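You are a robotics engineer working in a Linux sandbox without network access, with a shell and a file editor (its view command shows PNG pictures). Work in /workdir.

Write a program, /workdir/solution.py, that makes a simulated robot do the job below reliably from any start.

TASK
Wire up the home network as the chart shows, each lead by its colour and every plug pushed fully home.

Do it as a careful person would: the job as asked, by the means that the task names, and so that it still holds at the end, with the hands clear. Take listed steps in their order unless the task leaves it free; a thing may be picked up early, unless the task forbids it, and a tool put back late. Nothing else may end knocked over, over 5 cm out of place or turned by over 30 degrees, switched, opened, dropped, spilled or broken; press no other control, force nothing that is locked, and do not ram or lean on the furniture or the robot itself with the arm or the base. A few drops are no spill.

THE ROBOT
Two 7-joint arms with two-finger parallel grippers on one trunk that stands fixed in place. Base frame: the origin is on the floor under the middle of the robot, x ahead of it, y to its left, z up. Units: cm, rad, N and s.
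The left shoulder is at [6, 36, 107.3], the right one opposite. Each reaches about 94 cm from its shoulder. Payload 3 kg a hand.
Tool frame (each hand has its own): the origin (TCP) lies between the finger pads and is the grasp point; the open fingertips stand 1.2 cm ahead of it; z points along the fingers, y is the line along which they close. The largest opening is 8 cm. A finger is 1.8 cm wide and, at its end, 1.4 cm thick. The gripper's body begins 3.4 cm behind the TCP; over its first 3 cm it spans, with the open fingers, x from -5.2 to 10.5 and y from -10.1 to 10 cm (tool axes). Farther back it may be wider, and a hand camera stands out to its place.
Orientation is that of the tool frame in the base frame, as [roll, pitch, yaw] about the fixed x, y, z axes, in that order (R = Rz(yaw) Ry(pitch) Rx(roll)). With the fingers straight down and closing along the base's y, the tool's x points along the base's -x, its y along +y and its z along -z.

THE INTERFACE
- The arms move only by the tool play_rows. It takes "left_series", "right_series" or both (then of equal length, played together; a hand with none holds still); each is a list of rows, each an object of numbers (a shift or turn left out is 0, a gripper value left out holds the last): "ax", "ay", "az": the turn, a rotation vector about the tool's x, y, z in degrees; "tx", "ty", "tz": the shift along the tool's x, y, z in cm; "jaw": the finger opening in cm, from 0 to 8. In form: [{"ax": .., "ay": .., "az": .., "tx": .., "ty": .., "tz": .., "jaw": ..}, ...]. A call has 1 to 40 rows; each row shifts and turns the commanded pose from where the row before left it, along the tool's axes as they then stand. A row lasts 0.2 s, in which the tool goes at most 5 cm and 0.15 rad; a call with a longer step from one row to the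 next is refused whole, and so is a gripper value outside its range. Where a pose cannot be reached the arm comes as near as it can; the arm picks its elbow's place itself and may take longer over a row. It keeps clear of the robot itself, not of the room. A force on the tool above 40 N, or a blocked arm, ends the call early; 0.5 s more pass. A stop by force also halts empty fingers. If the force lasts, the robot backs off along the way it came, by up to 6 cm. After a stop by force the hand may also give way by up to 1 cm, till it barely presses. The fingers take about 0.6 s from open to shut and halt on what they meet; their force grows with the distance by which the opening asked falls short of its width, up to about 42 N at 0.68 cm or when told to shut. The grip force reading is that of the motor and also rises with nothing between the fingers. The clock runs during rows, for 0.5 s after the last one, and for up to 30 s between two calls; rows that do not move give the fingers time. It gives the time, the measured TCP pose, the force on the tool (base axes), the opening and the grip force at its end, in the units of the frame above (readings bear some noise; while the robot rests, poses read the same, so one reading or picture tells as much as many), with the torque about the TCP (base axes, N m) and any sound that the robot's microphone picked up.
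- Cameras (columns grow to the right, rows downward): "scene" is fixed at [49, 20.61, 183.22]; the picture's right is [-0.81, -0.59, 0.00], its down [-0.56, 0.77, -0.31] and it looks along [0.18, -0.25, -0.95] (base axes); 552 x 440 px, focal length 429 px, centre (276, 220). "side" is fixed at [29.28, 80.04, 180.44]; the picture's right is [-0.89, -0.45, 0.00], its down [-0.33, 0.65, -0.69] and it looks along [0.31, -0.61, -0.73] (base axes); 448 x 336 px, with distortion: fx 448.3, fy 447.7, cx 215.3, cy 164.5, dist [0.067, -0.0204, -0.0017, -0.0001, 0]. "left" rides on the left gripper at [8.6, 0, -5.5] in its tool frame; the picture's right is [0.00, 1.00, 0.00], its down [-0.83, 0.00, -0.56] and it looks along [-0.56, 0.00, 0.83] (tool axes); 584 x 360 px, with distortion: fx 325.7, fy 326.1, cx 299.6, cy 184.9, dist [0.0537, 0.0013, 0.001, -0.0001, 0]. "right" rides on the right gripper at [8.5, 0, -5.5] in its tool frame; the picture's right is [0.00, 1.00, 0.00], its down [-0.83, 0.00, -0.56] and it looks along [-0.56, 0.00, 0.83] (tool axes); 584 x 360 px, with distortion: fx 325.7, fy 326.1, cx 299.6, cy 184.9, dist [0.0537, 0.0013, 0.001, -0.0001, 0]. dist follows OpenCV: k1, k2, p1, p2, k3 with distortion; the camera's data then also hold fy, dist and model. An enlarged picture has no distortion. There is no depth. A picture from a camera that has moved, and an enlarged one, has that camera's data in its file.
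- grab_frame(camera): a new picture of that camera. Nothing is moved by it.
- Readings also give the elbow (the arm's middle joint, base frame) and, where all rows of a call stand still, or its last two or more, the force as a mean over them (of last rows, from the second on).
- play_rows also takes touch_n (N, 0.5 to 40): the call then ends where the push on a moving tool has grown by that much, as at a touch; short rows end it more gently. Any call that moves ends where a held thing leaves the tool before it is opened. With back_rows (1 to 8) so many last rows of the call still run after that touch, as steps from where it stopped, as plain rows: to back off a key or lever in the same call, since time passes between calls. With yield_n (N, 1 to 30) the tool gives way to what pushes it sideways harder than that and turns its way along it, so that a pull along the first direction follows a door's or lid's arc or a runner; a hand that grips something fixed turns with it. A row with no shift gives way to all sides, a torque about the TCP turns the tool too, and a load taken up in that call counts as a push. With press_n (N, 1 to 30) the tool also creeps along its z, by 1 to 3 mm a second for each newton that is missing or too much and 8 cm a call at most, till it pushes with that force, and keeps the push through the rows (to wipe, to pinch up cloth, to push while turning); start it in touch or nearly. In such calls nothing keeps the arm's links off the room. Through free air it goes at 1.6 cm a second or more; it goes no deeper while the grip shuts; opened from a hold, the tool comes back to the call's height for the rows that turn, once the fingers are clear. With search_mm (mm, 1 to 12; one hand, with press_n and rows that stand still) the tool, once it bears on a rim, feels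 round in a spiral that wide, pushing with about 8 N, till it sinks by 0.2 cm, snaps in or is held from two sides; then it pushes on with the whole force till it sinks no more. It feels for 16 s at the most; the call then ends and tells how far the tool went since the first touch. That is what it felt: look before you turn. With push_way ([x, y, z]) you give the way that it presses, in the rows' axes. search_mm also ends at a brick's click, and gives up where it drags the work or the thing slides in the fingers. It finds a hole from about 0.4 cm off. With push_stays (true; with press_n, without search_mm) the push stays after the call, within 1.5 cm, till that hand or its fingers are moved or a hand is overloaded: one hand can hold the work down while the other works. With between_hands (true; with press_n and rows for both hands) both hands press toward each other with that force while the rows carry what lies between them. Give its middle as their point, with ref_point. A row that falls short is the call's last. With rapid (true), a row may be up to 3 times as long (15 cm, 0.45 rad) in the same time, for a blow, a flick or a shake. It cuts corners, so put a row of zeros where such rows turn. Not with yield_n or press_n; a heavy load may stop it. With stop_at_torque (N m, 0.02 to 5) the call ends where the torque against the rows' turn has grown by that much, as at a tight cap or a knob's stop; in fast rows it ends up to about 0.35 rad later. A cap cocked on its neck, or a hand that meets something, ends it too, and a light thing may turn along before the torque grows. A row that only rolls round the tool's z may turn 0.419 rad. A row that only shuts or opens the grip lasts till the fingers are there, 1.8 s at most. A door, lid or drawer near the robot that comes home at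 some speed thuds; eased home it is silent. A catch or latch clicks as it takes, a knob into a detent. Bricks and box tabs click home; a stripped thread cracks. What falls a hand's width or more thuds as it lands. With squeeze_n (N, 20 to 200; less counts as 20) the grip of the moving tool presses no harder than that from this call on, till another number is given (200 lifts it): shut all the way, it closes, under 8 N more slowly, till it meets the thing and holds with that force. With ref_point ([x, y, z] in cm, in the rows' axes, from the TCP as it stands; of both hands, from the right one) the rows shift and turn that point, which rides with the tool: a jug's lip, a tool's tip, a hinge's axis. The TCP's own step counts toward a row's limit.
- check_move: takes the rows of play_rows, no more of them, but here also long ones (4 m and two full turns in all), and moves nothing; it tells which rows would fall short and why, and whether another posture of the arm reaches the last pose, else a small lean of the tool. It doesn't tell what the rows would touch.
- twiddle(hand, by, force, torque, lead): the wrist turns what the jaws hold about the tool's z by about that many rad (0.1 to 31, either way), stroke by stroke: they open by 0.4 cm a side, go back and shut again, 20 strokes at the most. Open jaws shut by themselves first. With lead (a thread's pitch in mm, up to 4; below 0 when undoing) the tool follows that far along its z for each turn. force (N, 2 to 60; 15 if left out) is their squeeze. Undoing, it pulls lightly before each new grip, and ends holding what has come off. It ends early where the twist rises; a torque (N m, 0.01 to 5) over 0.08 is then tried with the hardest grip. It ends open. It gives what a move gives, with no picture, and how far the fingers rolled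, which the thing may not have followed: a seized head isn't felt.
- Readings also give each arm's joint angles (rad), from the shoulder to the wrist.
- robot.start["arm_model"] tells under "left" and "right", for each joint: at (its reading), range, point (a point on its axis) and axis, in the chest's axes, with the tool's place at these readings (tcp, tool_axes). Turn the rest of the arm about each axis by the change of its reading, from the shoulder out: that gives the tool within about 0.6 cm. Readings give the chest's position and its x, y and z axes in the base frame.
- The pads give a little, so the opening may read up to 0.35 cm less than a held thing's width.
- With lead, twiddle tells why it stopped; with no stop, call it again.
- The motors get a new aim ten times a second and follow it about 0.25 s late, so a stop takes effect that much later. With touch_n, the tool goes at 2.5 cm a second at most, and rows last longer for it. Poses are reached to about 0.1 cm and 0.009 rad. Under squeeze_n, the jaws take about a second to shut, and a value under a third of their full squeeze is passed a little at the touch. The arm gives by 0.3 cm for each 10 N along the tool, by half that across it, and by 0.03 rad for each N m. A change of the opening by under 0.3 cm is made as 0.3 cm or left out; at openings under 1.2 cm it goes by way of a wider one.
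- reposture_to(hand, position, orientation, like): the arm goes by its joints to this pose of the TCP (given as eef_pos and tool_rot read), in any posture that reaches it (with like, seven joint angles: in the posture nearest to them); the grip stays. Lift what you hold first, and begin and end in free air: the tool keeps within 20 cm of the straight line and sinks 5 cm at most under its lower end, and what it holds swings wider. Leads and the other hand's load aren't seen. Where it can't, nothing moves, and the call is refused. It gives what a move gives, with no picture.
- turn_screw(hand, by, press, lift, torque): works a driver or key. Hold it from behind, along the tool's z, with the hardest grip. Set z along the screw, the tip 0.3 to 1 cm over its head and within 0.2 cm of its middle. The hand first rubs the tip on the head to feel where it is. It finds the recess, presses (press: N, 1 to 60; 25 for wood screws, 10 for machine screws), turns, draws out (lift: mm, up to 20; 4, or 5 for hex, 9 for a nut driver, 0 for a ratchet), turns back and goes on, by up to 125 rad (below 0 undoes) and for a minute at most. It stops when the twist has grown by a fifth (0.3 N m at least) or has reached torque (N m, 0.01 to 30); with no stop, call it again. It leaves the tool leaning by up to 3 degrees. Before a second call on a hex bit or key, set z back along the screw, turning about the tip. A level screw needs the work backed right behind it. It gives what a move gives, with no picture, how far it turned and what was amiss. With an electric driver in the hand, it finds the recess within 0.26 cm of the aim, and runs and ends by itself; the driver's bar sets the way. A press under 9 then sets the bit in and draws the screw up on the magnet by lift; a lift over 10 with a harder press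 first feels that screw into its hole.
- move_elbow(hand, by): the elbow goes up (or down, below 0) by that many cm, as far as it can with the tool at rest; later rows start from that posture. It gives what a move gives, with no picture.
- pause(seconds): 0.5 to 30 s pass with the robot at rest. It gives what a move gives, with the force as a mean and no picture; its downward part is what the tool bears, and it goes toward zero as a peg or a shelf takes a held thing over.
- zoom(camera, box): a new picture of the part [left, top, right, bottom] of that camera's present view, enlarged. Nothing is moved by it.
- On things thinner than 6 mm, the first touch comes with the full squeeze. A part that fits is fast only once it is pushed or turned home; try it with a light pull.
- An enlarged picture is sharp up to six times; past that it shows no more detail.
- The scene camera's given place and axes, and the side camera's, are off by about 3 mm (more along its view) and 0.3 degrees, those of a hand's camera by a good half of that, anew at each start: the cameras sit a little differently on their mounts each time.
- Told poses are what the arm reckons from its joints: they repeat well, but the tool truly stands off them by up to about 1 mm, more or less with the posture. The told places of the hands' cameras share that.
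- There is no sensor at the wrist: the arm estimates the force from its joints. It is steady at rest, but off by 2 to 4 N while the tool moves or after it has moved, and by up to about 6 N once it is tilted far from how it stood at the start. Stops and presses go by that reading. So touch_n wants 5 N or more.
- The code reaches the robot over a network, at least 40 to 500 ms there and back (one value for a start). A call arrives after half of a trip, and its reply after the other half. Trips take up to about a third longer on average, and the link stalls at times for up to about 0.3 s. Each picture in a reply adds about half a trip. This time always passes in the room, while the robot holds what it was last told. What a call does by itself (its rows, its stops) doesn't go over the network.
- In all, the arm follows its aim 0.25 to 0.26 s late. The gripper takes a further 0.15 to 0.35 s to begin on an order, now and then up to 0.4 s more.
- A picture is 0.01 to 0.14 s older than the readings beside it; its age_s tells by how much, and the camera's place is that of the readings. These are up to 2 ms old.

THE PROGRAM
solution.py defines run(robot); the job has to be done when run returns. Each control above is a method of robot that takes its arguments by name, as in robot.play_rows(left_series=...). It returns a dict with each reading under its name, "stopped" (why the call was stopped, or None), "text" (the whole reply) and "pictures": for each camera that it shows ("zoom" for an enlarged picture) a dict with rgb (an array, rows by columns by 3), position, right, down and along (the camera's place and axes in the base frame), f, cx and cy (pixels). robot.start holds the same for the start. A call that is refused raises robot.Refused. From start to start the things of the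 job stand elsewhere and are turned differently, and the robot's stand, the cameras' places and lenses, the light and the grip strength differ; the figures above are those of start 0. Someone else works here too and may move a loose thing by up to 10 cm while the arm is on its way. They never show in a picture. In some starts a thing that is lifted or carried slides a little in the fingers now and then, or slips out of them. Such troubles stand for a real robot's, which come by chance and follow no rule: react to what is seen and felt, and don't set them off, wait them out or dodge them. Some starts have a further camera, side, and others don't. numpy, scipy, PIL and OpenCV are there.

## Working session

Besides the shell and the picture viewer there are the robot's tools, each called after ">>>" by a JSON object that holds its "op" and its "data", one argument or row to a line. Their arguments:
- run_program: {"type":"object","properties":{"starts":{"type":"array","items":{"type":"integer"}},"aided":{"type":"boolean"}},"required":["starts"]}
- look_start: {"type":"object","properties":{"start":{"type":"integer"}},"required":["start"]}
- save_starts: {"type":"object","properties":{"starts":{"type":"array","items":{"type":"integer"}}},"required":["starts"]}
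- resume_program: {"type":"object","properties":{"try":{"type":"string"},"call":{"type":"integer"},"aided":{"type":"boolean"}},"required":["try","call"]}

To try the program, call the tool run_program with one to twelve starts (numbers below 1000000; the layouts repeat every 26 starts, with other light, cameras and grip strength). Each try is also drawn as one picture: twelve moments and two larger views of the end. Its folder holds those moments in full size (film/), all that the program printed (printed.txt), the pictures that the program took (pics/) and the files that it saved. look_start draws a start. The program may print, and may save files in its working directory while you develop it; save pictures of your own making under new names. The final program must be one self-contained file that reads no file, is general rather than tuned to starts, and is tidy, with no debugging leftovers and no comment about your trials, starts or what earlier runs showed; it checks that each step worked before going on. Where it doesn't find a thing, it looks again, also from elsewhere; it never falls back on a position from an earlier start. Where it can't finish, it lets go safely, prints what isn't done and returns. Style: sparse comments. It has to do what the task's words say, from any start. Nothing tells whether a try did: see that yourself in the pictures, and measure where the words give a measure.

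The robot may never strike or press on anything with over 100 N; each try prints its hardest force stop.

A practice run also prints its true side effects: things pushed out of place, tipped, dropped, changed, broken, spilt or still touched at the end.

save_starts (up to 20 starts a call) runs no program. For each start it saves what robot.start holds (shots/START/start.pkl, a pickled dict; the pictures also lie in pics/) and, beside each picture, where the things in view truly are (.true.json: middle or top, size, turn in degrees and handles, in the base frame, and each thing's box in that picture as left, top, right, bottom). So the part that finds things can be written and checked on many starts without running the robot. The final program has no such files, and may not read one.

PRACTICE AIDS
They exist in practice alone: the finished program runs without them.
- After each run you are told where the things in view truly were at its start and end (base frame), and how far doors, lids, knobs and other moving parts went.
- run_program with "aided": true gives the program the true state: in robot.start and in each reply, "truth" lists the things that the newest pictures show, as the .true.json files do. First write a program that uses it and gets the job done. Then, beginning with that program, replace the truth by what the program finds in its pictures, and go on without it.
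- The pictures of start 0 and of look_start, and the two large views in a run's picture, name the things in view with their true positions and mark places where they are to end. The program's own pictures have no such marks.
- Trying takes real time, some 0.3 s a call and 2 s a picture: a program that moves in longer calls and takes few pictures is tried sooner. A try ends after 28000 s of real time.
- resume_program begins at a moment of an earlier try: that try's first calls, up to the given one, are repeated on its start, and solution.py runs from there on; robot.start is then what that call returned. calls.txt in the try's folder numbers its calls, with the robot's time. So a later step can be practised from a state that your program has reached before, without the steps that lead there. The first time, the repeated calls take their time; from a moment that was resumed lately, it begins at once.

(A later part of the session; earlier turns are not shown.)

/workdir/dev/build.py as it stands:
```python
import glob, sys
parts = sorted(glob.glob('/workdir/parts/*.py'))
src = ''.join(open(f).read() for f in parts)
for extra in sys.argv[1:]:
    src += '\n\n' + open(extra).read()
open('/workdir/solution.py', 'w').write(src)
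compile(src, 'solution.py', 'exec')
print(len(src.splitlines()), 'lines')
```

```bash
cd /workdir && python3 dev/build.py && grep -nE "truth|open\(|pickle|print\(" solution.py; sed -n 1,520p solution.py
```

```text
1473 lines
1459:        print(f'Not done, because {trouble}. Ports still to be plugged, counted from the left:',
"""Wires up the home network: reads the chart, finds ports and leads, and plugs each lead in.

Lengths are in cm. After the survey all poses are in the row frame: its origin is on the table under
the leftmost port, x points into the devices, y to the left and z up.
"""
import itertools
from dataclasses import dataclass

import cv2
import numpy as np
from scipy import ndimage
from scipy.optimize import least_squares
from scipy.sparse.csgraph import connected_components, dijkstra, minimum_spanning_tree
from scipy.spatial import ConvexHull, cKDTree
from scipy.spatial.transform import Rotation

HANDS = ('left', 'right')
SIDES = {'left': 1, 'right': -1}
COLOURS = ('red', 'yellow', 'green', 'blue', 'black')
X, Y, UP = np.eye(3)
DOWN = np.diag([-1.0, 1.0, -1.0])

# Hue from and to, least saturation, and least brightness beside the table's.
SHADES = {'red': (-40, 20, 0.5, 0), 'yellow': (28, 75, 0.5, 0.55), 'green': (100, 175, 0.5, 0), 'blue': (200, 260, 0.58, 0.5)}

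PORT_HEIGHT = 4.2
SLOT = (1.3, 0.9)
CORD_RADIUS = 0.25
CORD_LENGTH = 33.0
CORD_SPAN = (0.1, 1.5)
BOOT = 1.2

# The hand in its tool frame: body, the case on its front, wrist and camera.
HAND_BOXES = (((-2, -10.1, -11), (2, 10.1, -3.4)), ((-5.2, -1.8, -8.1), (-2, 1.8, -4.5)))
WRIST_BOX = ((-4.6, -4.6, -20), (4.6, 4.6, -11))
CAMERA_CORNERS = np.array([(x, y, z) for x, z in ((5, -6.5), (7.5, -6.25), (9.5, -4.95), (10.8, -6.9)) for y in (-1.2, 0, 1.2)])
WRIST_LENGTH = 21.0
TIP_GAP = 0.12
TIPPING_OPENING = 3.2

# Forces in N: the pull that tells of a snagged cord, and the hardest push on a plug.
SNAG = 9
FIRM = 36

# What it costs to lay a lead down again instead of plugging it in at once, and a cost that promises little.
DETOUR = 4.0
DESPERATE = 20.0

# From left to right: name, kinds of its ports, case beyond the outer ports, height.
DEVICES = (
    ('power hub', ('power', 'power'), 3.7, 7.6),
    ('cable modem', ('power', 'lan'), 3.7, 9.6),
    ('mesh router', ('power', 'lan', 'lan', 'lan'), 3.2, 7.6),
    ('backup drive', ('lan',), 5.5, 11.6),
    ('phone adapter', ('lan',), 5.5, 7.6),
)
DEVICE_DEPTH = 13.0
PORT_KINDS = [kind for device in DEVICES for kind in device[1]]


@dataclass(frozen=True)
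class Shape:
    """A plug's measures. Its own frame starts at the front of the body, with x toward the nose.

    span bounds what the jaws read on a good hold; a power plug fits at any roll, so it may be held by its corners.
    """
    width: float
    height: float
    body: float
    nose: float
    rounding: float
    span: tuple


SHAPES = {'lan': Shape(1.5, 1.2, 2.6, 1.2, 0.2, (1.2, 1.6)), 'power': Shape(1.2, 1.2, 2.4, 1.0, 0.2, (0.9, 1.58))}


class Stuck(Exception):
    """The job can't be carried on."""


def unit(v):
    return v / np.linalg.norm(v, axis=-1, keepdims=True)


def turn(axis, degrees):
    return Rotation.from_rotvec(np.radians(degrees) * axis).as_matrix()


def along(heading):
    return np.array([np.cos(np.radians(heading)), np.sin(np.radians(heading)), 0.0])


def heading_of(v):
    return np.degrees(np.arctan2(v[..., 1], v[..., 0]))


def wrap(degrees):
    return (degrees + 180) % 360 - 180


def hand_axes(poses):
    """Tool axes of poses (x, y, z, heading, tilt, roll): fingers down, leaning forward by tilt, the camera behind."""
    return Rotation.from_euler('ZYX', np.asarray(poses)[..., 3:] * (1, -1, 1), degrees=True).as_matrix() @ DOWN


def hand_frame(pose):
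    return Frame(pose[:3], hand_axes(pose))


def hand_pose(frame, near_heading):
    heading, pitch, roll = Rotation.from_matrix(frame.axes @ DOWN).as_euler('ZYX', degrees=True)
    return np.r_[frame.origin, near_heading + wrap(heading - near_heading), -pitch, roll]


def changed(pose, **values):
    return np.array([values.get(name, old) for name, old in zip(('x', 'y', 'z', 'heading', 'tilt', 'roll'), pose)], float)


def finger_boxes(opening):
    """The fingers in the tool frame, from the pads up."""
    gap = opening / 2
    sections = ((-0.9, 1.2, 0.9, 1.4), (-1.6, -0.9, 1.0, 2.1), (-3.4, -1.6, 1.05, 2.6))
    return [((-half, min(side * gap, side * (gap + thick)), back), (half, max(side * gap, side * (gap + thick)), front))
            for back, front, half, thick in sections for side in (-1, 1)]


def lattice(*axes):
    return np.stack(np.meshgrid(*axes, indexing='ij'), -1)


def batches(count, size=100):
    return np.array_split(np.arange(count), -(-count // size))


def corners(low, high):
    return lattice(*zip(low, high)).reshape(-1, 3)


def box_distance(points, low, high):
    """Signed distance, negative inside."""
    beyond = np.maximum(np.subtract(low, points), np.subtract(points, high))
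    return np.linalg.norm(np.maximum(beyond, 0), axis=-1) + np.minimum(beyond.max(-1), 0)


def disc(radius):
    size = 2 * max(1, int(round(radius))) + 1
    return cv2.getStructuringElement(cv2.MORPH_ELLIPSE, (size, size))


def sample(image, uv, outside=0.0):
    """Bilinear values of an image at pixel places of any shape."""
    flat = uv.reshape(-1, 2).astype(np.float32)
    padded = np.concatenate([flat, np.zeros((512 - len(flat) % 512, 2), np.float32)]).reshape(-1, 512, 2)
    values = cv2.remap(image, padded, None, cv2.INTER_LINEAR, borderValue=(outside,) * 3)
    return values.reshape((-1,) + image.shape[2:])[:len(flat)].reshape(uv.shape[:-1] + image.shape[2:])


def flagged(mask, uv, outside):
    return sample(mask.view(np.uint8), uv, int(outside)) > 0


class Frame:
    """A rigid frame, given in its parent's coordinates."""

    def __init__(self, origin=(0, 0, 0), axes=np.eye(3)):
        self.origin = np.array(origin, float)
        self.axes = np.array(axes, float)

    def out(self, points):
        return np.asarray(points) @ self.axes.T + self.origin

    def into(self, points):
        return (np.asarray(points) - self.origin) @ self.axes

    def __matmul__(self, child):
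        return Frame(self.out(child.origin), self.axes @ child.axes)

    def inverse(self):
        return Frame(-self.origin @ self.axes, self.axes.T)


class View:
    """A picture with its camera model and the masks of the leads' colours."""

    def __init__(self, picture, world):
        self.rgb = np.asarray(picture['rgb'], np.float32)
        axes = Rotation.from_matrix(np.array([picture[k] for k in ('right', 'down', 'along')]).T).as_matrix()
        self.pose = world.inverse() @ Frame(picture['position'], axes)
        self.focal = np.array([picture['f'], picture.get('fy', picture['f'])])
        self.centre = np.array([picture['cx'], picture['cy']]) - 0.5
        self.dist = np.array(picture.get('dist', np.zeros(5)), float)
        self.size = np.array(self.rgb.shape[1::-1])
        self.masks = self.classify()
        self.blind = np.zeros(self.rgb.shape[:2], bool)
        self.murky = self.blind.copy()
        self.depths = {}

    def main_tint(self):
        """The commonest colour among the brighter pixels, which is the table's."""
        pixels = cv2.blur(self.rgb, (5, 5))[::4, ::4].reshape(-1, 3) + 1
        pixels = pixels[(pixels.mean(1) > 0.5 * np.median(pixels)) & (pixels.max(1) < 254)]
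        chroma = np.log(pixels[:, ::2] / pixels[:, 1:2])
        tree = cKDTree(chroma)
        mode = chroma[::10][np.argmax(tree.query_ball_point(chroma[::10], 0.035, return_length=True))]
        tint = np.median(pixels[tree.query_ball_point(mode, 0.05)], 0)
        return tint / tint.mean()

    def classify(self):
        flat = cv2.GaussianBlur(self.rgb, (0, 0), 0.5) / self.main_tint().astype(np.float32)
        high, low = flat.max(2), flat.min(2)
        saturation = (high - low) / (high + 8)
        hue = cv2.cvtColor(flat / 400, cv2.COLOR_RGB2HSV)[..., 0]
        grey = flat.mean(2)
        plain = (saturation < 0.11) & (grey > 0.45 * np.percentile(grey, 70))
        weight = cv2.resize(plain.astype(np.float32), None, fx=0.125, fy=0.125, interpolation=cv2.INTER_AREA)
        total = cv2.resize(grey * plain, None, fx=0.125, fy=0.125, interpolation=cv2.INTER_AREA)
        total, weight = (sum(k * cv2.GaussianBlur(a, (0, 0), s) for k, s in ((1, 2), (0.01, 20))) for a in (total, weight))
        light = cv2.resize((total + 1e-6 * np.median(grey)) / (weight + 1e-6), tuple(self.size))
        chroma = high - low
        masks = {}
        for colour, (first, last, least_saturation, least_value) in SHADES.items():
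            fitting = ((hue - first) % 360 < last - first) & (high > least_value * light)
            vivid = fitting & (saturation > least_saturation) & (chroma > 0.22 * light)
            nearby = cv2.dilate(cv2.blur(chroma * vivid, (3, 3)), np.ones((31, 31), np.uint8))
            sheen = fitting & (saturation > 0.25) & (chroma > 0.7 * nearby) & (nearby > 0.22 * light)
            masks[colour] = vivid | sheen
        coloured = cv2.dilate(np.any(list(masks.values()), 0).astype(np.uint8), np.ones((3, 3), np.uint8))
        bluish = flat[..., 2] > 1.15 * flat[..., 0]
        shadow = (cv2.dilate(coloured, np.ones((25, 25), np.uint8)) > 0) & (flat @ np.float32([1, 1, -1]) > 0.34 * light)
        masks['black'] = (grey < np.where(bluish, 0.65, 0.42) * light) & (chroma < 0.3 * light) & (coloured == 0) & ~shadow
        return masks

    def project(self, points):
        """Pixel places and depths of points; those behind the camera land far outside."""
        local = self.pose.into(points)
        depth = local[..., 2]
        x, y = (np.clip(local[..., k] / np.maximum(depth, 1e-3), -3, 3) for k in (0, 1))
        if self.dist.any():
            k1, k2, p1, p2, k3 = self.dist[:5]
            r2 = np.minimum(x * x + y * y, 2)
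            gain = 1 + r2 * (k1 + r2 * (k2 + r2 * k3))
            x, y = (x * gain + 2 * p1 * x * y + p2 * (r2 + 2 * x * x),
                    y * gain + 2 * p2 * x * y + p1 * (r2 + 2 * y * y))
        return np.stack([x, y], -1) * self.focal + self.centre, depth

    def rays(self, uv):
        ideal = (np.asarray(uv, float) - self.centre) / self.focal
        flat = ideal.reshape(-1, 1, 2)
        if self.dist.any() and len(flat):
            flat = cv2.undistortPoints(flat, np.eye(3), self.dist)
        local = np.concatenate([flat.reshape(ideal.shape), np.ones(ideal.shape[:-1] + (1,))], -1)
        return local @ self.pose.axes.T

    def meet(self, uv, axis, level):
        """Where the pixels' rays meet the plane at that level of an axis."""
        rays = self.rays(uv)
        return self.pose.origin + rays * ((level - self.pose.origin[axis]) / rays[..., axis])[..., None]

    def shows(self, uv, margin=1):
        return np.all((uv >= margin) & (uv <= self.size - 1 - margin), -1)

    def cover(self, points, margin=0):
        mask = np.zeros(self.rgb.shape[:2], np.uint8)
        uv, depth = self.project(points)
        if (depth > 1).sum() > 2:
            cv2.fillConvexPoly(mask, cv2.convexHull(np.round(uv[depth > 1]).astype(np.int32)), 1)
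        return (cv2.dilate(mask, disc(margin)) if margin else mask) > 0

    def mark_fingers(self, tool, opening):
        self.blind[:4] = True
        for box in finger_boxes(opening):
            self.blind |= self.cover(tool.out(corners(*box)), 6)

    def unknown(self, colour):
        return self.blind | self.murky if colour == 'black' else self.blind

    def depth_map(self, colour):
        """Signed distance in pixels into a lead's mask, bridged where other cords cross it, and where that is unsure."""
        if colour not in self.depths:
            scale = self.focal[0] / self.pose.origin[2]
            own = (self.masks[colour] & ~self.unknown(colour)).astype(np.uint8)
            others = np.any([m for c, m in self.masks.items() if c != colour], 0) & ~self.murky
            others |= np.any([self.masks[c] for c in COLOURS[:4] if c != colour], 0)
            others = cv2.dilate(others.astype(np.uint8), disc(2))
            own = cv2.morphologyEx(own, cv2.MORPH_CLOSE, disc(1))
            own |= cv2.morphologyEx(own, cv2.MORPH_CLOSE, disc(0.55 * scale)) & others
            own = ndimage.binary_fill_holes(own) & (cv2.morphologyEx(own, cv2.MORPH_CLOSE, disc(0.3 * scale)) > 0)
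            inner, outer = (cv2.distanceTransform(m.astype(np.uint8), cv2.DIST_L2, 0) for m in (own, ~own))
            signed = cv2.GaussianBlur(np.where(own, inner - 0.5, 0.5 - np.minimum(outer, 500)), (0, 0), 0.6)
            self.depths[colour] = signed, self.unknown(colour), (others > 0) & ~own
        return self.depths[colour]

    def inside(self, colour, points):
        """How deep points lie in a lead's outline in cm, whether they can be seen, and whether a cord hides them."""
        signed, unknown, others = self.depth_map(colour)
        uv, depth = self.project(points)
        seen = ~flagged(unknown, uv, True) & (depth > 1)
        return sample(signed, uv, -20.0) * depth / self.focal[0], seen, flagged(others, uv, False)


def lead_area(views):
    """How far ahead the coloured leads lie, and the level at which all pictures show them in the same place."""
    levels = np.arange(40.0, min(view.pose.origin[2] for view in views) - 10, 0.25)
    places, votes = [], []
    for (a, b), colour in itertools.product(itertools.permutations(views, 2), COLOURS[:4]):
        uv = np.argwhere(a.masks[colour])[::4, ::-1]
        if len(uv):
            places.append(a.meet(uv, 2, levels[:, None]).astype(np.float32))
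            votes.append(sample(cv2.GaussianBlur(b.masks[colour].astype(np.float32), (0, 0), 2), b.project(places[-1])[0]))
    if not votes:
        raise Stuck('no leads are in sight')
    places, votes = np.concatenate(places, 1), np.concatenate(votes, 1)
    best = np.argmax(votes.sum(1))
    agreed = places[best, votes[best] > 0.3 * votes[best].max()]
    return np.median(np.unique(np.round(agreed), axis=0)[:, 0]), levels[best] - 0.5


def port_response(view, centres, kind, across):
    """How clearly the picture shows a dark hole in an even, bright plate at each of the centres."""
    grey = cv2.GaussianBlur(view.rgb.mean(2), (0, 0), 0.4) + 12
    rim = [(a * 0.95, b * 0.72) for a in (-1, -0.5, 0, 0.5, 1) for b in (-1, 0, 1) if abs(a) == 1 or b]
    hole = [(0, 0)]
    (hole if kind == 'lan' else rim).extend([(-0.4, 0), (0.4, 0)] if kind == 'lan' else [(-0.62, 0), (0.62, 0)])
    uv = view.project(centres)[0]
    step_across, step_up = (view.project(centres + d)[0] - uv for d in (across, UP))
    rim, hole = ([sample(grey, uv + a * step_across + b * step_up) for a, b in part] for part in (rim, hole))
    return np.clip((np.min(rim, 0) - np.max(hole, 0)) / (np.max(rim, 0) + 1), 0, 1)


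def port_spots(view, level):
    """Likely ports, as places at the given level with their kind and score."""
    eye = view.pose.origin
    centres = lattice(eye[0] + np.arange(10, 55, 0.1), eye[1] + np.arange(-35, 35, 0.1), [level])[:, :, 0]
    scores = np.array([port_response(view, centres, kind, Y) for kind in SHAPES])
    best = cv2.GaussianBlur(scores.max(0), (0, 0), 1.2)
    peaks = np.argwhere((best == ndimage.maximum_filter(best, 25)) & (best > 0.15))
    return [(centres[i, j], list(SHAPES)[np.argmax(scores[:, i, j])], best[i, j]) for i, j in peaks]


def port_outline(kind):
    """Points on the hole's edge, across and up, with their outward normals."""
    if kind == 'power':
        normals = np.array([along(a)[:2] for a in range(0, 360, 20)])
        return 0.34 * normals, normals
    spread = np.linspace(-0.6, 0.6, 5)
    pairs = [((s, t), (s, 0)) for s in (-1, 1) for t in spread] + [((t, s), (0, s)) for s in (-1, 1) for t in spread]
    points, normals = np.array(pairs).transpose(1, 0, 2)
    return points * SLOT / 2, normals


def centre_port(view, centre, kind, across):
    """Moves a port's centre within the face till the picture is symmetric about it."""
    points, normals = port_outline(kind)
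    plane = np.array([across, UP])
    grey = cv2.GaussianBlur(view.rgb.mean(2), (0, 0), 0.5)
    reach = np.linspace(-0.3, 0.3, 13)[:, None, None]
    for _ in range(6):
        profiles = sample(grey, view.project(centre + (points + reach * normals) @ plane)[0])
        dark, bright = np.percentile(profiles[0], 30), np.median(profiles[-1])
        edges = 0.6 * np.clip((bright - profiles) / max(bright - dark, 1), 0, 1).mean(0)
        shift = np.linalg.lstsq(np.c_[normals, np.ones(len(normals))], edges, rcond=None)[0][:2]
        centre = centre + shift @ plane
    return centre


def triangulate(sights):
    squash = [np.eye(3) - np.outer(unit(p - eye), unit(p - eye)) for eye, p in sights]
    return np.linalg.lstsq(sum(squash), sum(m @ eye for m, (eye, _) in zip(squash, sights)), rcond=None)[0]


def ports_at(views, level):
    """The ports from left to right, or None if they aren't all seen in a row near that level."""
    spots = [(view, *spot) for view in views for spot in port_spots(view, level)]
    groups = []
    for spot in sorted(spots, key=lambda s: -s[3]):
        near = [g for g in groups if np.all(np.abs(g[0][1] - spot[1]) < (2.0, 1.5, 1))]
        if not near:
            groups.append([spot])
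        elif all(spot[0] is not other[0] for other in near[0]):
            near[0].append(spot)
    groups = [g for g in groups if len(g) > 1]
    if len(groups) < len(PORT_KINDS):
        return None
    places = np.array([np.mean([s[1] for s in g], 0) for g in groups])
    weights = np.array([sum(s[3] for s in g) for g in groups])
    lines = [np.linalg.norm(np.cross(places - a, unit(b - a)), axis=1) < 1 for a, b in itertools.combinations(places, 2)]
    in_line = max(lines, key=lambda line: weights[line].sum())
    chosen = sorted(np.argsort(-weights * in_line)[:len(PORT_KINDS)], key=lambda i: -places[i, 1])
    kinds = [max(SHAPES, key=lambda k: sum(s[3] for s in groups[i] if s[2] == k)) for i in chosen]
    if kinds != PORT_KINDS or not in_line[chosen].all() or np.diff(places[chosen, 1]).max() > -3.5:
        return None
    across = unit(places[chosen[0]] - places[chosen[-1]])
    return np.array([triangulate([(s[0].pose.origin, centre_port(s[0], s[1], kind, across)) for s in groups[i]])
                     for i, kind in zip(chosen, kinds)])


def find_ports(views, table):
    for offset in (0, 0.7, -0.7, 1.4, -1.4):
        ports = ports_at(views, table + PORT_HEIGHT + offset)
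        if ports is not None:
            return ports_at(views, np.median(ports[:, 2]))
    return None


def calibrate(views, ports):
    """Fits a level row of ports, and how each hand's camera sits, to all sightings.

    Gives the row frame, the ports in it and each camera's correction.
    """
    across = unit(ports[0] - ports[-1])
    sights = []
    for view, (index, kind) in itertools.product(views, enumerate(PORT_KINDS)):
        centre = centre_port(view, ports[index], kind, across)
        if np.linalg.norm(centre - ports[index]) < 0.7 and port_response(view, centre, kind, across) > 0.15:
            sights.append((view, index, unit(view.pose.into(centre))))

    def unpack(v):
        row = Frame(ports[0] - PORT_HEIGHT * UP + v[:3], turn(UP, heading_of(across) - 90 + v[3]))
        places = np.outer(np.r_[0, v[4:13] + (ports[1:] - ports[0]) @ across], Y) + PORT_HEIGHT * UP
        eyes = {hand: Frame(e[:3], Rotation.from_rotvec(e[3:], degrees=True).as_matrix())
                for hand, e in zip(HANDS, v[13:].reshape(2, 6))}
        return row, places, eyes

    def errors(v):
        row, places, eyes = unpack(v)
        misses = [np.cross(ray, (view.pose @ eyes[view.hand]).into(row.out(places[index]))) for view, index, ray in sights]
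        return np.r_[np.ravel(misses) / 0.08, v[13:] / 0.17, v[:13] / 5]

    return unpack(least_squares(errors, np.zeros(25), loss='soft_l1').x)


def table_end(views, line, way, limit):
    """How far from a line on the table its colour ends in the given direction; narrow stripes, such as leads, don't count."""
    spans = np.arange(0, limit, 0.25)
    grid = line + spans[:, None, None] * way
    changes = []
    for view in views:
        uv = view.project(grid)[0]
        shown = ~flagged(view.blind, uv, True)
        colours = ndimage.median_filter(np.log(sample(view.rgb, uv) + 10), (17, 1, 1))
        colours = np.ma.array(colours, mask=np.repeat(~shown[..., None], 3, -1))
        change = np.linalg.norm(np.ma.median(colours[4:] - colours[:-4], 1).filled(0), axis=1)
        changes.append(np.ma.array(change, mask=(shown[4:] & shown[:-4]).mean(1) < 0.25))
    ended = np.ma.mean(np.ma.array(changes), 0).filled(0) > 0.14
    return spans[3 + np.argmax(ended)] if ended.any() else limit


class Bench:
    """What stands fixed: the ports, the devices' cases and the table's outline."""

    def __init__(self, ports, views):
        self.ports = ports
        self.middle = (ports[0] + ports[-1]) / 2 * Y
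        self.devices, first = [], 0
        for _, kinds, overhang, height in DEVICES:
            left, right = ports[first, 1], ports[first + len(kinds) - 1, 1]
            self.devices.append(((0, right - overhang, 0), (DEVICE_DEPTH, left + overhang, height)))
            first += len(kinds)
        front = 10 + table_end(views, np.linspace(ports[0], ports[-1], 150) * Y - 10 * X, -X, 30)
        crossing = np.linspace(-front * X, -X, 60)
        left, right = (y + side * table_end(views, crossing + y * Y, side * Y, 22)
                       for y, side in ((ports[0, 1] + 8, 1), (ports[-1, 1] - 8, -1)))
        self.table = ((-front, right), (DEVICE_DEPTH, left))

    def inland(self, points):
        """How far points lie inside the table's outline."""
        return -box_distance(np.asarray(points)[..., :2], *self.table)

    def mark_murk(self, view):
        """Marks where the background is too dark to tell a black lead."""
        uv = lattice(*(np.arange(0, n, 4) + 1.5 for n in view.size[::-1]))[..., ::-1]
        off_table = (self.inland(view.meet(uv, 2, 0.0)) < 0.3) | (view.rays(uv)[..., 2] > -0.1)
        view.murky = cv2.resize(off_table.astype(np.uint8), tuple(view.size)) > 0
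        for low, high in self.devices:
            view.murky |= view.cover(corners(np.subtract(low, (0.3, 1.0, 0)), np.add(high, (0, 1.0, 0.3))), 1)


def read_chart(view, bench):
    """The colours of the chart's plug symbols from left to right, or None if they can't be read."""
    behind = view.meet(lattice(*map(np.arange, view.size[::-1]))[..., ::-1], 0, DEVICE_DEPTH + 15)
    board = (behind[..., 2] > 6) & (np.abs(behind[..., 1] - bench.middle[1]) < 55) & ~view.blind
    grey = view.rgb.mean(2)
    paper = cv2.morphologyEx(grey, cv2.MORPH_CLOSE, disc(10))
    inks = {c: view.masks[c] & board for c in COLOURS[:4]}
    coloured = cv2.dilate(np.any(list(inks.values()), 0).astype(np.uint8), disc(2))
    inks['black'] = (grey < 0.45 * paper) & board & (coloured == 0)
    bulk = {c: cv2.GaussianBlur(ink.astype(np.float32), (0, 0), 2.5) for c, ink in inks.items()}
    spots = [spot[::-1] for c in COLOURS[:4] for spot in peaks(bulk[c])[:5]]
    lines = [symbols_between(a, b, bulk) for a, b in itertools.combinations(spots, 2) if np.linalg.norm(a - b) > 80]
    symbols = max(lines, key=lambda line: sum(strength for strength, _, _ in line), default=[])
    if len(symbols) < len(PORT_KINDS) or min(strength for strength, _, _ in symbols) < 0.4:
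        return None
    chart = [colour for _, _, colour in sorted(symbols, key=lambda symbol: -heading_of(view.rays(symbol[1])))]
    return chart if len(set(zip(chart, PORT_KINDS))) == len(COLOURS) else None


def symbols_between(a, b, bulk):
    """Strength, place and colour of each colour's two strongest blots on the line through two places."""
    track = np.linspace(a - 0.3 * (b - a), b + 0.3 * (b - a), int(1.6 * np.linalg.norm(b - a)))
    profiles = {colour: sample(bulk[colour], track) for colour in COLOURS}
    return [(profiles[colour][i], track[i], colour) for colour in COLOURS for i, in peaks(profiles[colour])[:2]]


def peaks(values, apart=8):
    """Places of the local maxima, the highest first."""
    places = np.argwhere((values == ndimage.maximum_filter(values, apart + 1)) & (values > 0.1))
    kept = []
    for place in places[np.argsort(-values[tuple(places.T)])]:
        if all(np.linalg.norm(place - other) > apart for other in kept):
            kept.append(place)
    return kept


@dataclass
class Plug:
    colour: str
    shape: Shape
    pose: Frame
    misfit: float = 0.0
```

```bash
cd /workdir && sed -n 520,960p solution.py
```

```text
    misfit: float = 0.0

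    @property
    def heading(self):
        return heading_of(self.pose.axes[:, 0])

    @property
    def pitch(self):
        return np.degrees(np.arcsin(self.pose.axes[2, 0]))

    def point(self, ahead):
        """A point on its axis, counted from the front of the body."""
        return self.pose.out(np.multiply.outer(ahead, X))

    @property
    def middle(self):
        return self.point(-self.shape.body / 2)

    @property
    def tail(self):
        return self.point(-self.shape.body - BOOT)

    def core(self):
        """Corners of the body less its rounding, in its own frame."""
        half = np.array([self.shape.body, self.shape.width, self.shape.height]) / 2 - self.shape.rounding
        return corners(-half, half) - X * self.shape.body / 2


def plug_pose(shape, middle, heading, pitch=0.0):
    axes = turn(UP, heading) @ turn(Y, -pitch)
    return Frame(middle + axes[:, 0] * shape.body / 2, axes)


def outline_points(view, plug):
    """Points in the plug's frame that lie a known depth inside its outline in this picture, with those depths."""
    core, shape = plug.core(), plug.shape
    uv, depth = view.project(plug.pose.out(core))
    ring = cv2.convexHull(uv.astype(np.float32), returnPoints=False)[:, 0]
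    lengths = np.linalg.norm(uv[ring] - uv[np.roll(ring, -1)], axis=1) * depth[ring] / view.focal[0]
    points = np.concatenate([np.linspace(core[a], core[b], int(length / 0.2) + 1, endpoint=False)
                             for a, b, length in zip(ring, np.roll(ring, -1), lengths.clip(0, 5))])
    seen, far = view.project(plug.pose.out(points))
    boot, nose = -shape.body - np.linspace(0.2, BOOT + 0.6, 8), np.linspace(0.4, shape.nose - 0.3, 3)
    ends, near = view.project(plug.point(np.r_[boot, nose]))
    reach = np.repeat([0.8, 0.65, 0.7], [4, 4, 3]) * view.focal[0] / depth.mean()
    in_front = (np.arange(len(ends)) < 8) | (near < far[:, None])
    points = points[~np.any((np.linalg.norm(seen[:, None] - ends, axis=2) < reach) & in_front, 1)]
    cord = -np.outer(shape.body + BOOT + np.array([0.4, 0.7, 1.0]), X)
    return np.concatenate([points, cord]), np.r_[np.full(len(points), shape.rounding), [CORD_RADIUS] * len(cord)]


def outline_errors(view, plug, outline, swell=0.0):
    points, depths = outline
    inside, seen, hidden = view.inside(plug.colour, plug.pose.out(points))
    return (inside - depths - swell) * seen * np.where(hidden, 0.1, 1), seen


def fit_outline(views, make, prior, start, steps):
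    """Fits the plug make(v) to its outlines; the masks may be a little too wide or too narrow."""
    def errors(v):
        plug = make(v[:-1])
        return np.concatenate([outline_errors(view, plug, o, v[-1])[0] for view, o in zip(views, outlines)]
                              + [prior(v[:-1]), v[-1:]])

    v = np.r_[start, 0.0]
    for softness in (0.3, 0.15, 0.08):
        outlines = [outline_points(view, make(v[:-1])) for view in views]
        v = settle(errors, v, np.r_[steps, 0.02], softness)
    plug = make(v[:-1])
    left, seen = map(np.concatenate, zip(*(outline_errors(view, plug, outline_points(view, plug), v[-1]) for view in views)))
    plug.misfit = np.minimum(np.abs(left[seen]), 0.4).mean() + max(abs(v[-1]) - 0.12, 0) if seen.sum() > 15 else 1.0
    return plug


def fit_plug(views, colour, shape, middle, heading):
    """Fits a plug that lies on the table or on other cords."""
    def make(v):
        return Plug(colour, shape, plug_pose(shape, v[:3], v[3], v[4]))

    def resting(v):
        plug = make(v)
        return [0.4 * (plug.pose.out(plug.core())[:, 2].min() - shape.rounding), 0.012 * v[4]]

    return fit_outline(views, make, resting, np.r_[middle, heading, 0.0], [0.04, 0.04, 0.04, 1.0, 1.0])


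def settle(errors, start, steps, softness, rounds=6):
    """Robust Gauss-Newton with derivatives taken over the given steps."""
    v = np.array(start, float)
    for _ in range(rounds):
        now = errors(v)
        slopes = np.array([(errors(v + d) - errors(v - d)) / 2 for d in np.diag(steps)]).T
        weighted = slopes / (1 + (now / softness) ** 2)[:, None]
        move = np.linalg.solve(weighted.T @ slopes + 2e-4 * np.eye(len(v)), -weighted.T @ now)
        v += steps * move / max(1, np.abs(move).max() / 12)
        if np.abs(move).max() < 0.15:
            break
    return v


def trace_lead(views, colour, bench):
    """Points along a lead's middle line with its radius there, from where the pictures agree."""
    levels = np.arange(0.25, 6.0, 0.2)
    found = []
    for view in views:
        signed = view.depth_map(colour)[0]
        ridge = (signed > -0.1) & (signed >= cv2.dilate(signed, disc(1)) - 0.45) & ~view.unknown(colour)
        uv = np.argwhere(ridge)[:, ::-1]
        if not len(uv):
            continue
        rays = view.rays(uv)
        uv, rays = uv[rays[:, 2] < -0.25], rays[rays[:, 2] < -0.25]
        points = view.pose.origin + rays * ((levels[:, None] - view.pose.origin[2]) / rays[:, 2])[..., None]
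        radius = view.inside(colour, points)[0]
        witnesses, doubt, least = np.zeros(radius.shape), np.zeros(radius.shape), radius.copy()
        for other in views:
            if other is not view:
                inside, seen, hidden = other.inside(colour, points)
                seen &= (points[..., 0] < 0) | (inside > 0)
                short = np.clip(0.8 * np.minimum(radius, 0.6) - inside, 0, 0.8)
                doubt += seen * np.where(hidden, np.minimum(short, 0.25), short)
                witnesses += seen
                least = np.where(seen & ~hidden, np.minimum(least, inside + 0.15), least)
        doubt = np.where(witnesses > 0, doubt / np.maximum(witnesses, 1), 0.27)
        in_device = np.any([box_distance(points, *box) < 0.1 for box in bench.devices], 0)
        cost = doubt + 0.03 * np.abs(levels[:, None] - np.minimum(radius, 0.6)) + in_device
        pick = np.argmin(cost, 0), np.arange(len(uv))
        keep = (cost[pick] < (0.25 if colour == 'black' else 0.35)) & (radius[pick] < 1.3) & (bench.inland(points[pick]) > -5)
        found.append(np.c_[points[pick], np.minimum(radius, least + 0.05)[pick]][keep])
    found = np.concatenate(found) if found else np.zeros((0, 4))
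    if len(found) < 10:
        return np.zeros((0, 3)), np.zeros(0)
    tree = cKDTree(found[:, :2])
    seeds = found[np.unique(np.round(found[:, :2] / 0.3), axis=0, return_index=True)[1], :2]
    merged = np.array([np.r_[found[near, :2].mean(0), np.median(found[near, 2]), np.percentile(found[near, 3], 75)]
                       for near in tree.query_ball_point(seeds, 0.35)])
    return merged[:, :3], merged[:, 3]


def true_pieces(points, radii, beside, bench):
    """Which points belong to the lead and not to a speck, a box or the shadow of the things beside."""
    if not len(points):
        return np.zeros(0, bool)
    pieces = connected_components(neighbour_graph(points[:, :2], 1.0), directed=False)[1]
    apart = cKDTree(beside[:, :2]).query(points[:, :2])[0] > 1.0
    thin = radii < 0.4
    in_the_open = (bench.inland(points) > 1.5) & (points[:, 0] < -3) & (points[:, 2] < 1.5)
    whole = [pieces == p for p in range(pieces.max() + 1)]
    own = [part & apart for part in whole]
    sized = np.array([part.any() and np.ptp(points[part, :2], axis=0).max() > 1.8 for part in own])
    sized |= np.array([(part & in_the_open & ~thin).sum() > 3 for part in whole])
    cord = np.array([(part & thin).sum() > 8 and thin[part].mean() > 0.25 for part in own])
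    plug = np.array([(part & in_the_open & (radii > 0.48)).sum() > 5 for part in own])
    near_cord = cKDTree(points[cord[pieces], :2]).query(points[:, :2])[0] < 7
    return sized[pieces] & (cord[pieces] | near_cord) | plug[pieces]


def neighbour_graph(points, reach):
    tree = cKDTree(points)
    return tree.sparse_distance_matrix(tree, reach, output_type='coo_matrix')


def loose_plugs(views, colour, shape, points, radii, anchors):
    """Plugs at the thick places of a lead, best fit first, leaving out the seated ones."""
    plugs = []
    open_to_try = radii > 0.42
    for anchor in anchors:
        open_to_try &= box_distance(anchor.pose.into(points), (-5, -0.5, -1), (1, 0.5, 1)) > 0.8
    bulk = np.array([np.maximum(radii[near] - 0.3, 0).mean() for near in cKDTree(points).query_ball_point(points, 0.9)])
    for _ in range(5):
        if not open_to_try.any():
            break
        middle = points[np.argmax(bulk * open_to_try)]
        open_to_try &= np.linalg.norm(points[:, :2] - middle[:2], axis=1) > 2.2
        plug = min(plugs_either_way(views, colour, shape, middle), key=lambda plug: plug.misfit + 0.06 * facing(plug, points))
        runs_on = box_distance(plug.pose.into(points), (2, -1.5, -2), (4, 1.5, 2)) < 0
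        plug.misfit += 0.02 * min(runs_on.sum(), 6)
        if plug.misfit < 0.15:
            plugs.append(plug)
    plugs.sort(key=lambda plug: plug.misfit)
    distinct = [plug for i, plug in enumerate(plugs)
                if all(np.linalg.norm(plug.middle - other.middle) > 1.5 for other in anchors + plugs[:i])]
    return distinct[:2 - len(anchors)]


def facing(plug, points):
    """From -1 where the nearby cord lies behind the plug to 1 where it lies before its nose."""
    offsets = (points - plug.middle) * (1, 1, 0)
    around = offsets[np.abs(np.linalg.norm(offsets, axis=1) - 5) < 1.2]
    return unit(around).sum(0) @ plug.pose.axes[:, 0] / max(len(around), 5)


def plugs_either_way(views, colour, shape, near):
    """Fits a plug at a thick place, for the likeliest heading and for the likeliest one against that."""
    views = [view for view in views if view.inside(colour, near[None])[1][0]]
    if not views:
        return [Plug(colour, shape, Frame(near), 1.0)]
    headings, shifts = lattice(np.arange(-180, 180, 10.0), (-0.7, 0, 0.7, 1.4)).reshape(-1, 2).T
    ways = np.array([along(h) for h in headings])
    ahead = np.array([-4.0, -3.2, -2.6, -2.0, -1.0, 0.0, 0.9, 2.0, 2.8, 3.6])
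    wanted = np.array([0.05, 0.25, 0.3, 0.4, 0.5, 0.5, 0.4, -0.3, -0.6, -0.6])
    points = near + (ahead[:, None] + shifts)[..., None] * ways
    cost = 0.05 * np.abs(shifts)
    for view in views:
        inside, seen, _ = view.inside(colour, points)
        cost += np.where(seen, np.clip((wanted[:, None] - inside) * np.sign(wanted)[:, None], 0, 0.7), 0.05).sum(0)
    first = np.argmin(cost)
    second = np.argmin(np.where(ways @ ways[first] < -0.9, cost, np.inf))
    return [fit_plug(views, colour, shape, near + shifts[i] * ways[i], headings[i]) for i in (first, second)]


@dataclass
class Strand:
    """A lead's cord as seen from a free end: its points, and how far each lies behind the plug."""
    points: np.ndarray
    behind: np.ndarray
    thin: np.ndarray

    def ways(self, chosen):
        """The cord's direction toward the free end at the chosen points."""
        close = (np.abs(self.behind - self.behind[chosen, None]) < 1.4) & (
            np.linalg.norm(self.points - self.points[chosen, None], axis=2) < 1.8)
        weights = close * (self.behind - (close @ self.behind / close.sum(1))[:, None])
        return unit(1e-9 - weights @ self.points)


class Scene:
    def __init__(self, views, bench, chart, seated, loops=None):
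        self.views, self.bench = views, bench
        self.shapes = {colour: SHAPES[kind] for colour, kind in zip(chart, PORT_KINDS)}
        self.seated = {i: Plug(chart[i], self.shapes[chart[i]], Frame(bench.ports[i])) for i in seated}
        self.cords, self.radii, self.found = {}, {}, {}
        for view in views:
            bench.mark_murk(view)
        for colour in COLOURS:
            points, radii = trace_lead(views, colour, bench)
            beside = np.concatenate([np.zeros((0, 3))] + (list(self.cords.values()) if colour == 'black' else []))
            keep = true_pieces(points, radii, beside, bench)
            self.cords[colour], self.radii[colour] = points[keep], radii[keep]
        self.loops = [self.loop(c) for c in COLOURS if len(self.anchors(c)) == 2] if loops is None else loops

    def loop(self, colour):
        """The sides of the area that a fully plugged lead encloses with the devices."""
        ends = np.concatenate([anchor.point(np.array([-5.0, 5.0])) for anchor in self.anchors(colour)])
        cord = self.cords[colour][np.linalg.norm(self.cords[colour] - ends.mean(0), axis=1) < 22]
        return ConvexHull(np.concatenate([ends, cord])[:, :2]).equations

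    def enclosure(self, points):
        """How deep points lie in each closed loop."""
        depths = [-(points[..., :2] @ sides[:, :2].T + sides[:, 2]).max(-1) for sides in self.loops]
        return np.array(depths + [np.full(points.shape[:-1], -9.0)])

    def anchors(self, colour):
        return [plug for plug in self.seated.values() if plug.colour == colour]

    def plugs(self, colour):
        if colour not in self.found:
            anchors = self.anchors(colour)
            wanted = len(anchors) < 2 and len(self.cords[colour])
            self.found[colour] = loose_plugs(self.views, colour, self.shapes[colour], self.cords[colour],
                                             self.radii[colour], anchors) if wanted else []
        return self.found[colour]

    def shows_hole(self, port):
        place = self.bench.ports[port][None]
        clear = [view for view in self.views if not flagged(view.blind, view.project(place)[0], True)[0]]
        return any(port_response(view, place, PORT_KINDS[port], Y)[0] > 0.4 for view in clear)

    def shows_cord(self, port):
        plug = self.seated[port]
        return np.linalg.norm(self.cords[plug.colour] - plug.point(-5.0), axis=1).min(initial=9) < 3

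    def clutter(self, colours):
        """Balls (x, y, z, radius) that cover those leads."""
        balls = [np.zeros((0, 4))]
        for colour in colours:
            balls.append(np.c_[self.cords[colour], np.clip(self.radii[colour], CORD_RADIUS, 0.7)])
            for plug in self.plugs(colour):
                balls.append(np.c_[plug.point(np.arange(-2.0, 0.7, 0.4)), np.full(7, plug.shape.width / 2)])
        return np.concatenate(balls)

    def strand(self, colour, plug=None):
        """The cord, across hidden stretches, from a loose plug on or else from the loosest end that shows."""
        points = self.cords[colour]
        graph = neighbour_graph(points[:, :2], 1.2).maximum(minimum_spanning_tree(neighbour_graph(points[:, :2], 5.0)))
        if plug:
            start, first = plug.middle, -plug.shape.body / 2 - BOOT
        else:
            known = [p.middle for p in self.anchors(colour) + self.plugs(colour)] or [points.mean(0)]
            spans = dijkstra(graph, False, cKDTree(points).query(known[0])[1])
            start, first = points[np.argmax(np.where(np.isfinite(spans), spans, 0))], 3.0
        behind = first + dijkstra(graph, False, cKDTree(points[:, :2]).query(start[:2])[1])
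        joined = np.isfinite(behind)
        return Strand(points[joined], behind[joined], self.radii[colour][joined] < 0.4)

    def refreshed(self, colour, strand):
        """The part of an earlier strand that these pictures show again."""
        points = self.cords[colour]
        gaps, nearest = cKDTree(strand.points[:, :2]).query(points[:, :2])
        same = gaps < 1.0
        return Strand(points[same], strand.behind[nearest[same]], self.radii[colour][same] < 0.4)

    def clearance(self, poses, points):
        """How near points of the tool frame come to the devices and the seated plugs at each pose."""
        boxes = self.bench.devices + [((8, self.bench.ports[-1, 1], 0), (30, self.bench.ports[0, 1], 18))]
        boxes += [(plug.tail * (1, 1, 0) - 0.8 * Y, plug.pose.origin + (0, 0.8, 0.6)) for plug in self.seated.values()]
        nearest = np.full(len(poses), 3.0)
        for batch in batches(len(poses)):
            placed = poses[batch, None, :3] + points @ hand_axes(poses[batch]).transpose(0, 2, 1)
            low, high = placed.min(1), placed.max(1)
            for box in boxes:
                near = np.all((high > np.subtract(box[0], 3)) & (low < np.add(box[1], 3)), 1)
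                nearest[batch[near]] = np.minimum(nearest[batch[near]], box_distance(placed[near], *box).min(1))
        return nearest


def rows_along(start, path, step, swing=7.5):
    """Rows that lead the tool from pose to pose, in steps of at most step cm and swing degrees."""
    rows = []
    for a, b in zip([start] + list(path), path):
        count = int(np.ceil(max(np.linalg.norm((b - a)[:3]) / step, np.linalg.norm((b - a)[3:]) / swing, 1)))
        frames = [hand_frame(pose) for pose in np.linspace(a, b, count + 1)]
        for old, new in zip(frames, frames[1:]):
            change = old.inverse() @ new
            values = np.r_[change.origin, Rotation.from_matrix(change.axes).as_rotvec(degrees=True)]
            rows.append(dict(zip(('tx', 'ty', 'tz', 'ax', 'ay', 'az'), values.tolist())))
        rows.append({})
    return rows


class Rig:
    """Both arms and their cameras. clicks counts the plugs heard snapping in, less those that popped out."""

    def __init__(self, robot):
        self.robot = robot
        self.world = Frame()
        self.reading = robot.start
        self.clicks = 0
        self.popped_at = np.zeros(3)
        self.headings = dict.fromkeys(HANDS, 0.0)
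        self.eyes = {hand: Frame() for hand in HANDS}
        chest = Frame(robot.start['chest position'], np.transpose(robot.start['chest axes']))
        self.shoulders = {hand: chest.out(robot.start['arm_model'][hand]['point'][1]) for hand in HANDS}

    def frame(self, hand):
        axes = Rotation.from_euler('xyz', self.reading[hand + '_tool_rot']).as_matrix()
        return self.world.inverse() @ Frame(self.reading[hand + '_eef_pos'], axes)

    def pose(self, hand):
        return hand_pose(self.frame(hand), self.headings[hand])

    def shoulder(self, hand):
        return self.world.into(self.shoulders[hand])

    def width(self, hand):
        return self.reading[hand + '_width']

    def play(self, series, **options):
        self.reading = self.robot.play_rows(**{hand + '_series': rows for hand, rows in series.items()}, **options)
        heard = str(self.reading.get('heard'))
        self.clicks += heard.count('snap') - heard.count('pop')
        if 'pop' in heard:
            self.popped_at = min((self.frame(hand).origin for hand in HANDS), key=lambda place: place[2])
        return not self.reading['stopped'] and 'out of reach' not in self.reading['text']

    def move(self, paths, step=4.0, jaws=None, **options):
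        """Leads each hand through its poses and tells whether all went through."""
        series = {hand: rows_along(self.pose(hand), path, step) for hand, path in paths.items()}
        for hand, jaw in (jaws or {}).items():
            series[hand][0]['jaw'] = float(jaw)
        count = max(map(len, series.values()))
        series = {hand: rows + [{}] * (count - len(rows)) for hand, rows in series.items()}
        for part in batches(count, 20):
            done = self.play({hand: [rows[i] for i in part] for hand, rows in series.items()}, **options)
            self.headings = {hand: self.pose(hand)[3] for hand in HANDS}
            if not done:
                return False
        return True

    def set_jaw(self, hand, opening):
        self.play({hand: [{'jaw': float(opening)}]})

    def push(self, hand, step):
        """Pushes toward the devices as hard as the arm allows."""
        bearing = max(-self.reading[hand + '_contact_force'][0], 0)
        row = dict(zip(('tx', 'ty', 'tz'), (step * self.frame(hand).axes[0]).tolist()))
        self.play({hand: [row] * int(2.2 / step)}, touch_n=max(FIRM - bearing, 8))

    def awkward(self, hand):
        """Whether the elbow has swung far to one side."""
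        return abs(self.reading[hand + '_joint angles'][2]) > 1.1

    def reposture(self, hand, pose):
        """Goes to the pose with the elbow up."""
        goal = self.world @ hand_frame(pose)
        try:
            self.reading = self.robot.reposture_to(hand=hand, position=goal.origin.tolist(),
                                                   orientation=Rotation.from_matrix(goal.axes).as_euler('xyz').tolist(),
                                                   like=self.robot.start[hand + '_joint angles'])
            self.headings[hand] = pose[3]
        except self.robot.Refused:
            pass

    def passable(self, hand, path):
        rows = [row for row in rows_along(self.pose(hand), path, 30, 30) if row]
        return 'every row is in reach' in self.robot.check_move(**{hand + '_series': rows})['text']

    def look(self, hand):
        view = View(self.robot.grab_frame(camera=hand)['pictures'][hand], self.world)
        view.hand = hand
        view.pose = view.pose @ self.eyes[hand]
        view.mark_fingers(self.frame(hand), self.width(hand))
        return view

    def look_from(self, middle, stations):
        """Pictures from both hands, held either side of the middle at each (ahead, apart, height, tilt)."""
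        views = []
        for ahead, apart, height, tilt in stations:
            self.move({hand: [np.r_[middle + (ahead, SIDES[hand] * apart, height), 0, tilt, 0]] for hand in HANDS})
            views += [self.look(hand) for hand in HANDS]
        return views


@dataclass
class Grip:
    """A way to take hold of a lead: by a plug's body or, with a strand, by its cord."""
    cost: float
    hand: str
    pose: np.ndarray
    opening: float
    colour: str
    port: int
    plug: Plug = None
    strand: Strand = None
    behind: float = 0.0
    flip: float = 0.0
    skew: float = 0.0
    direct: bool = False


def shell(boxes, spacing):
```

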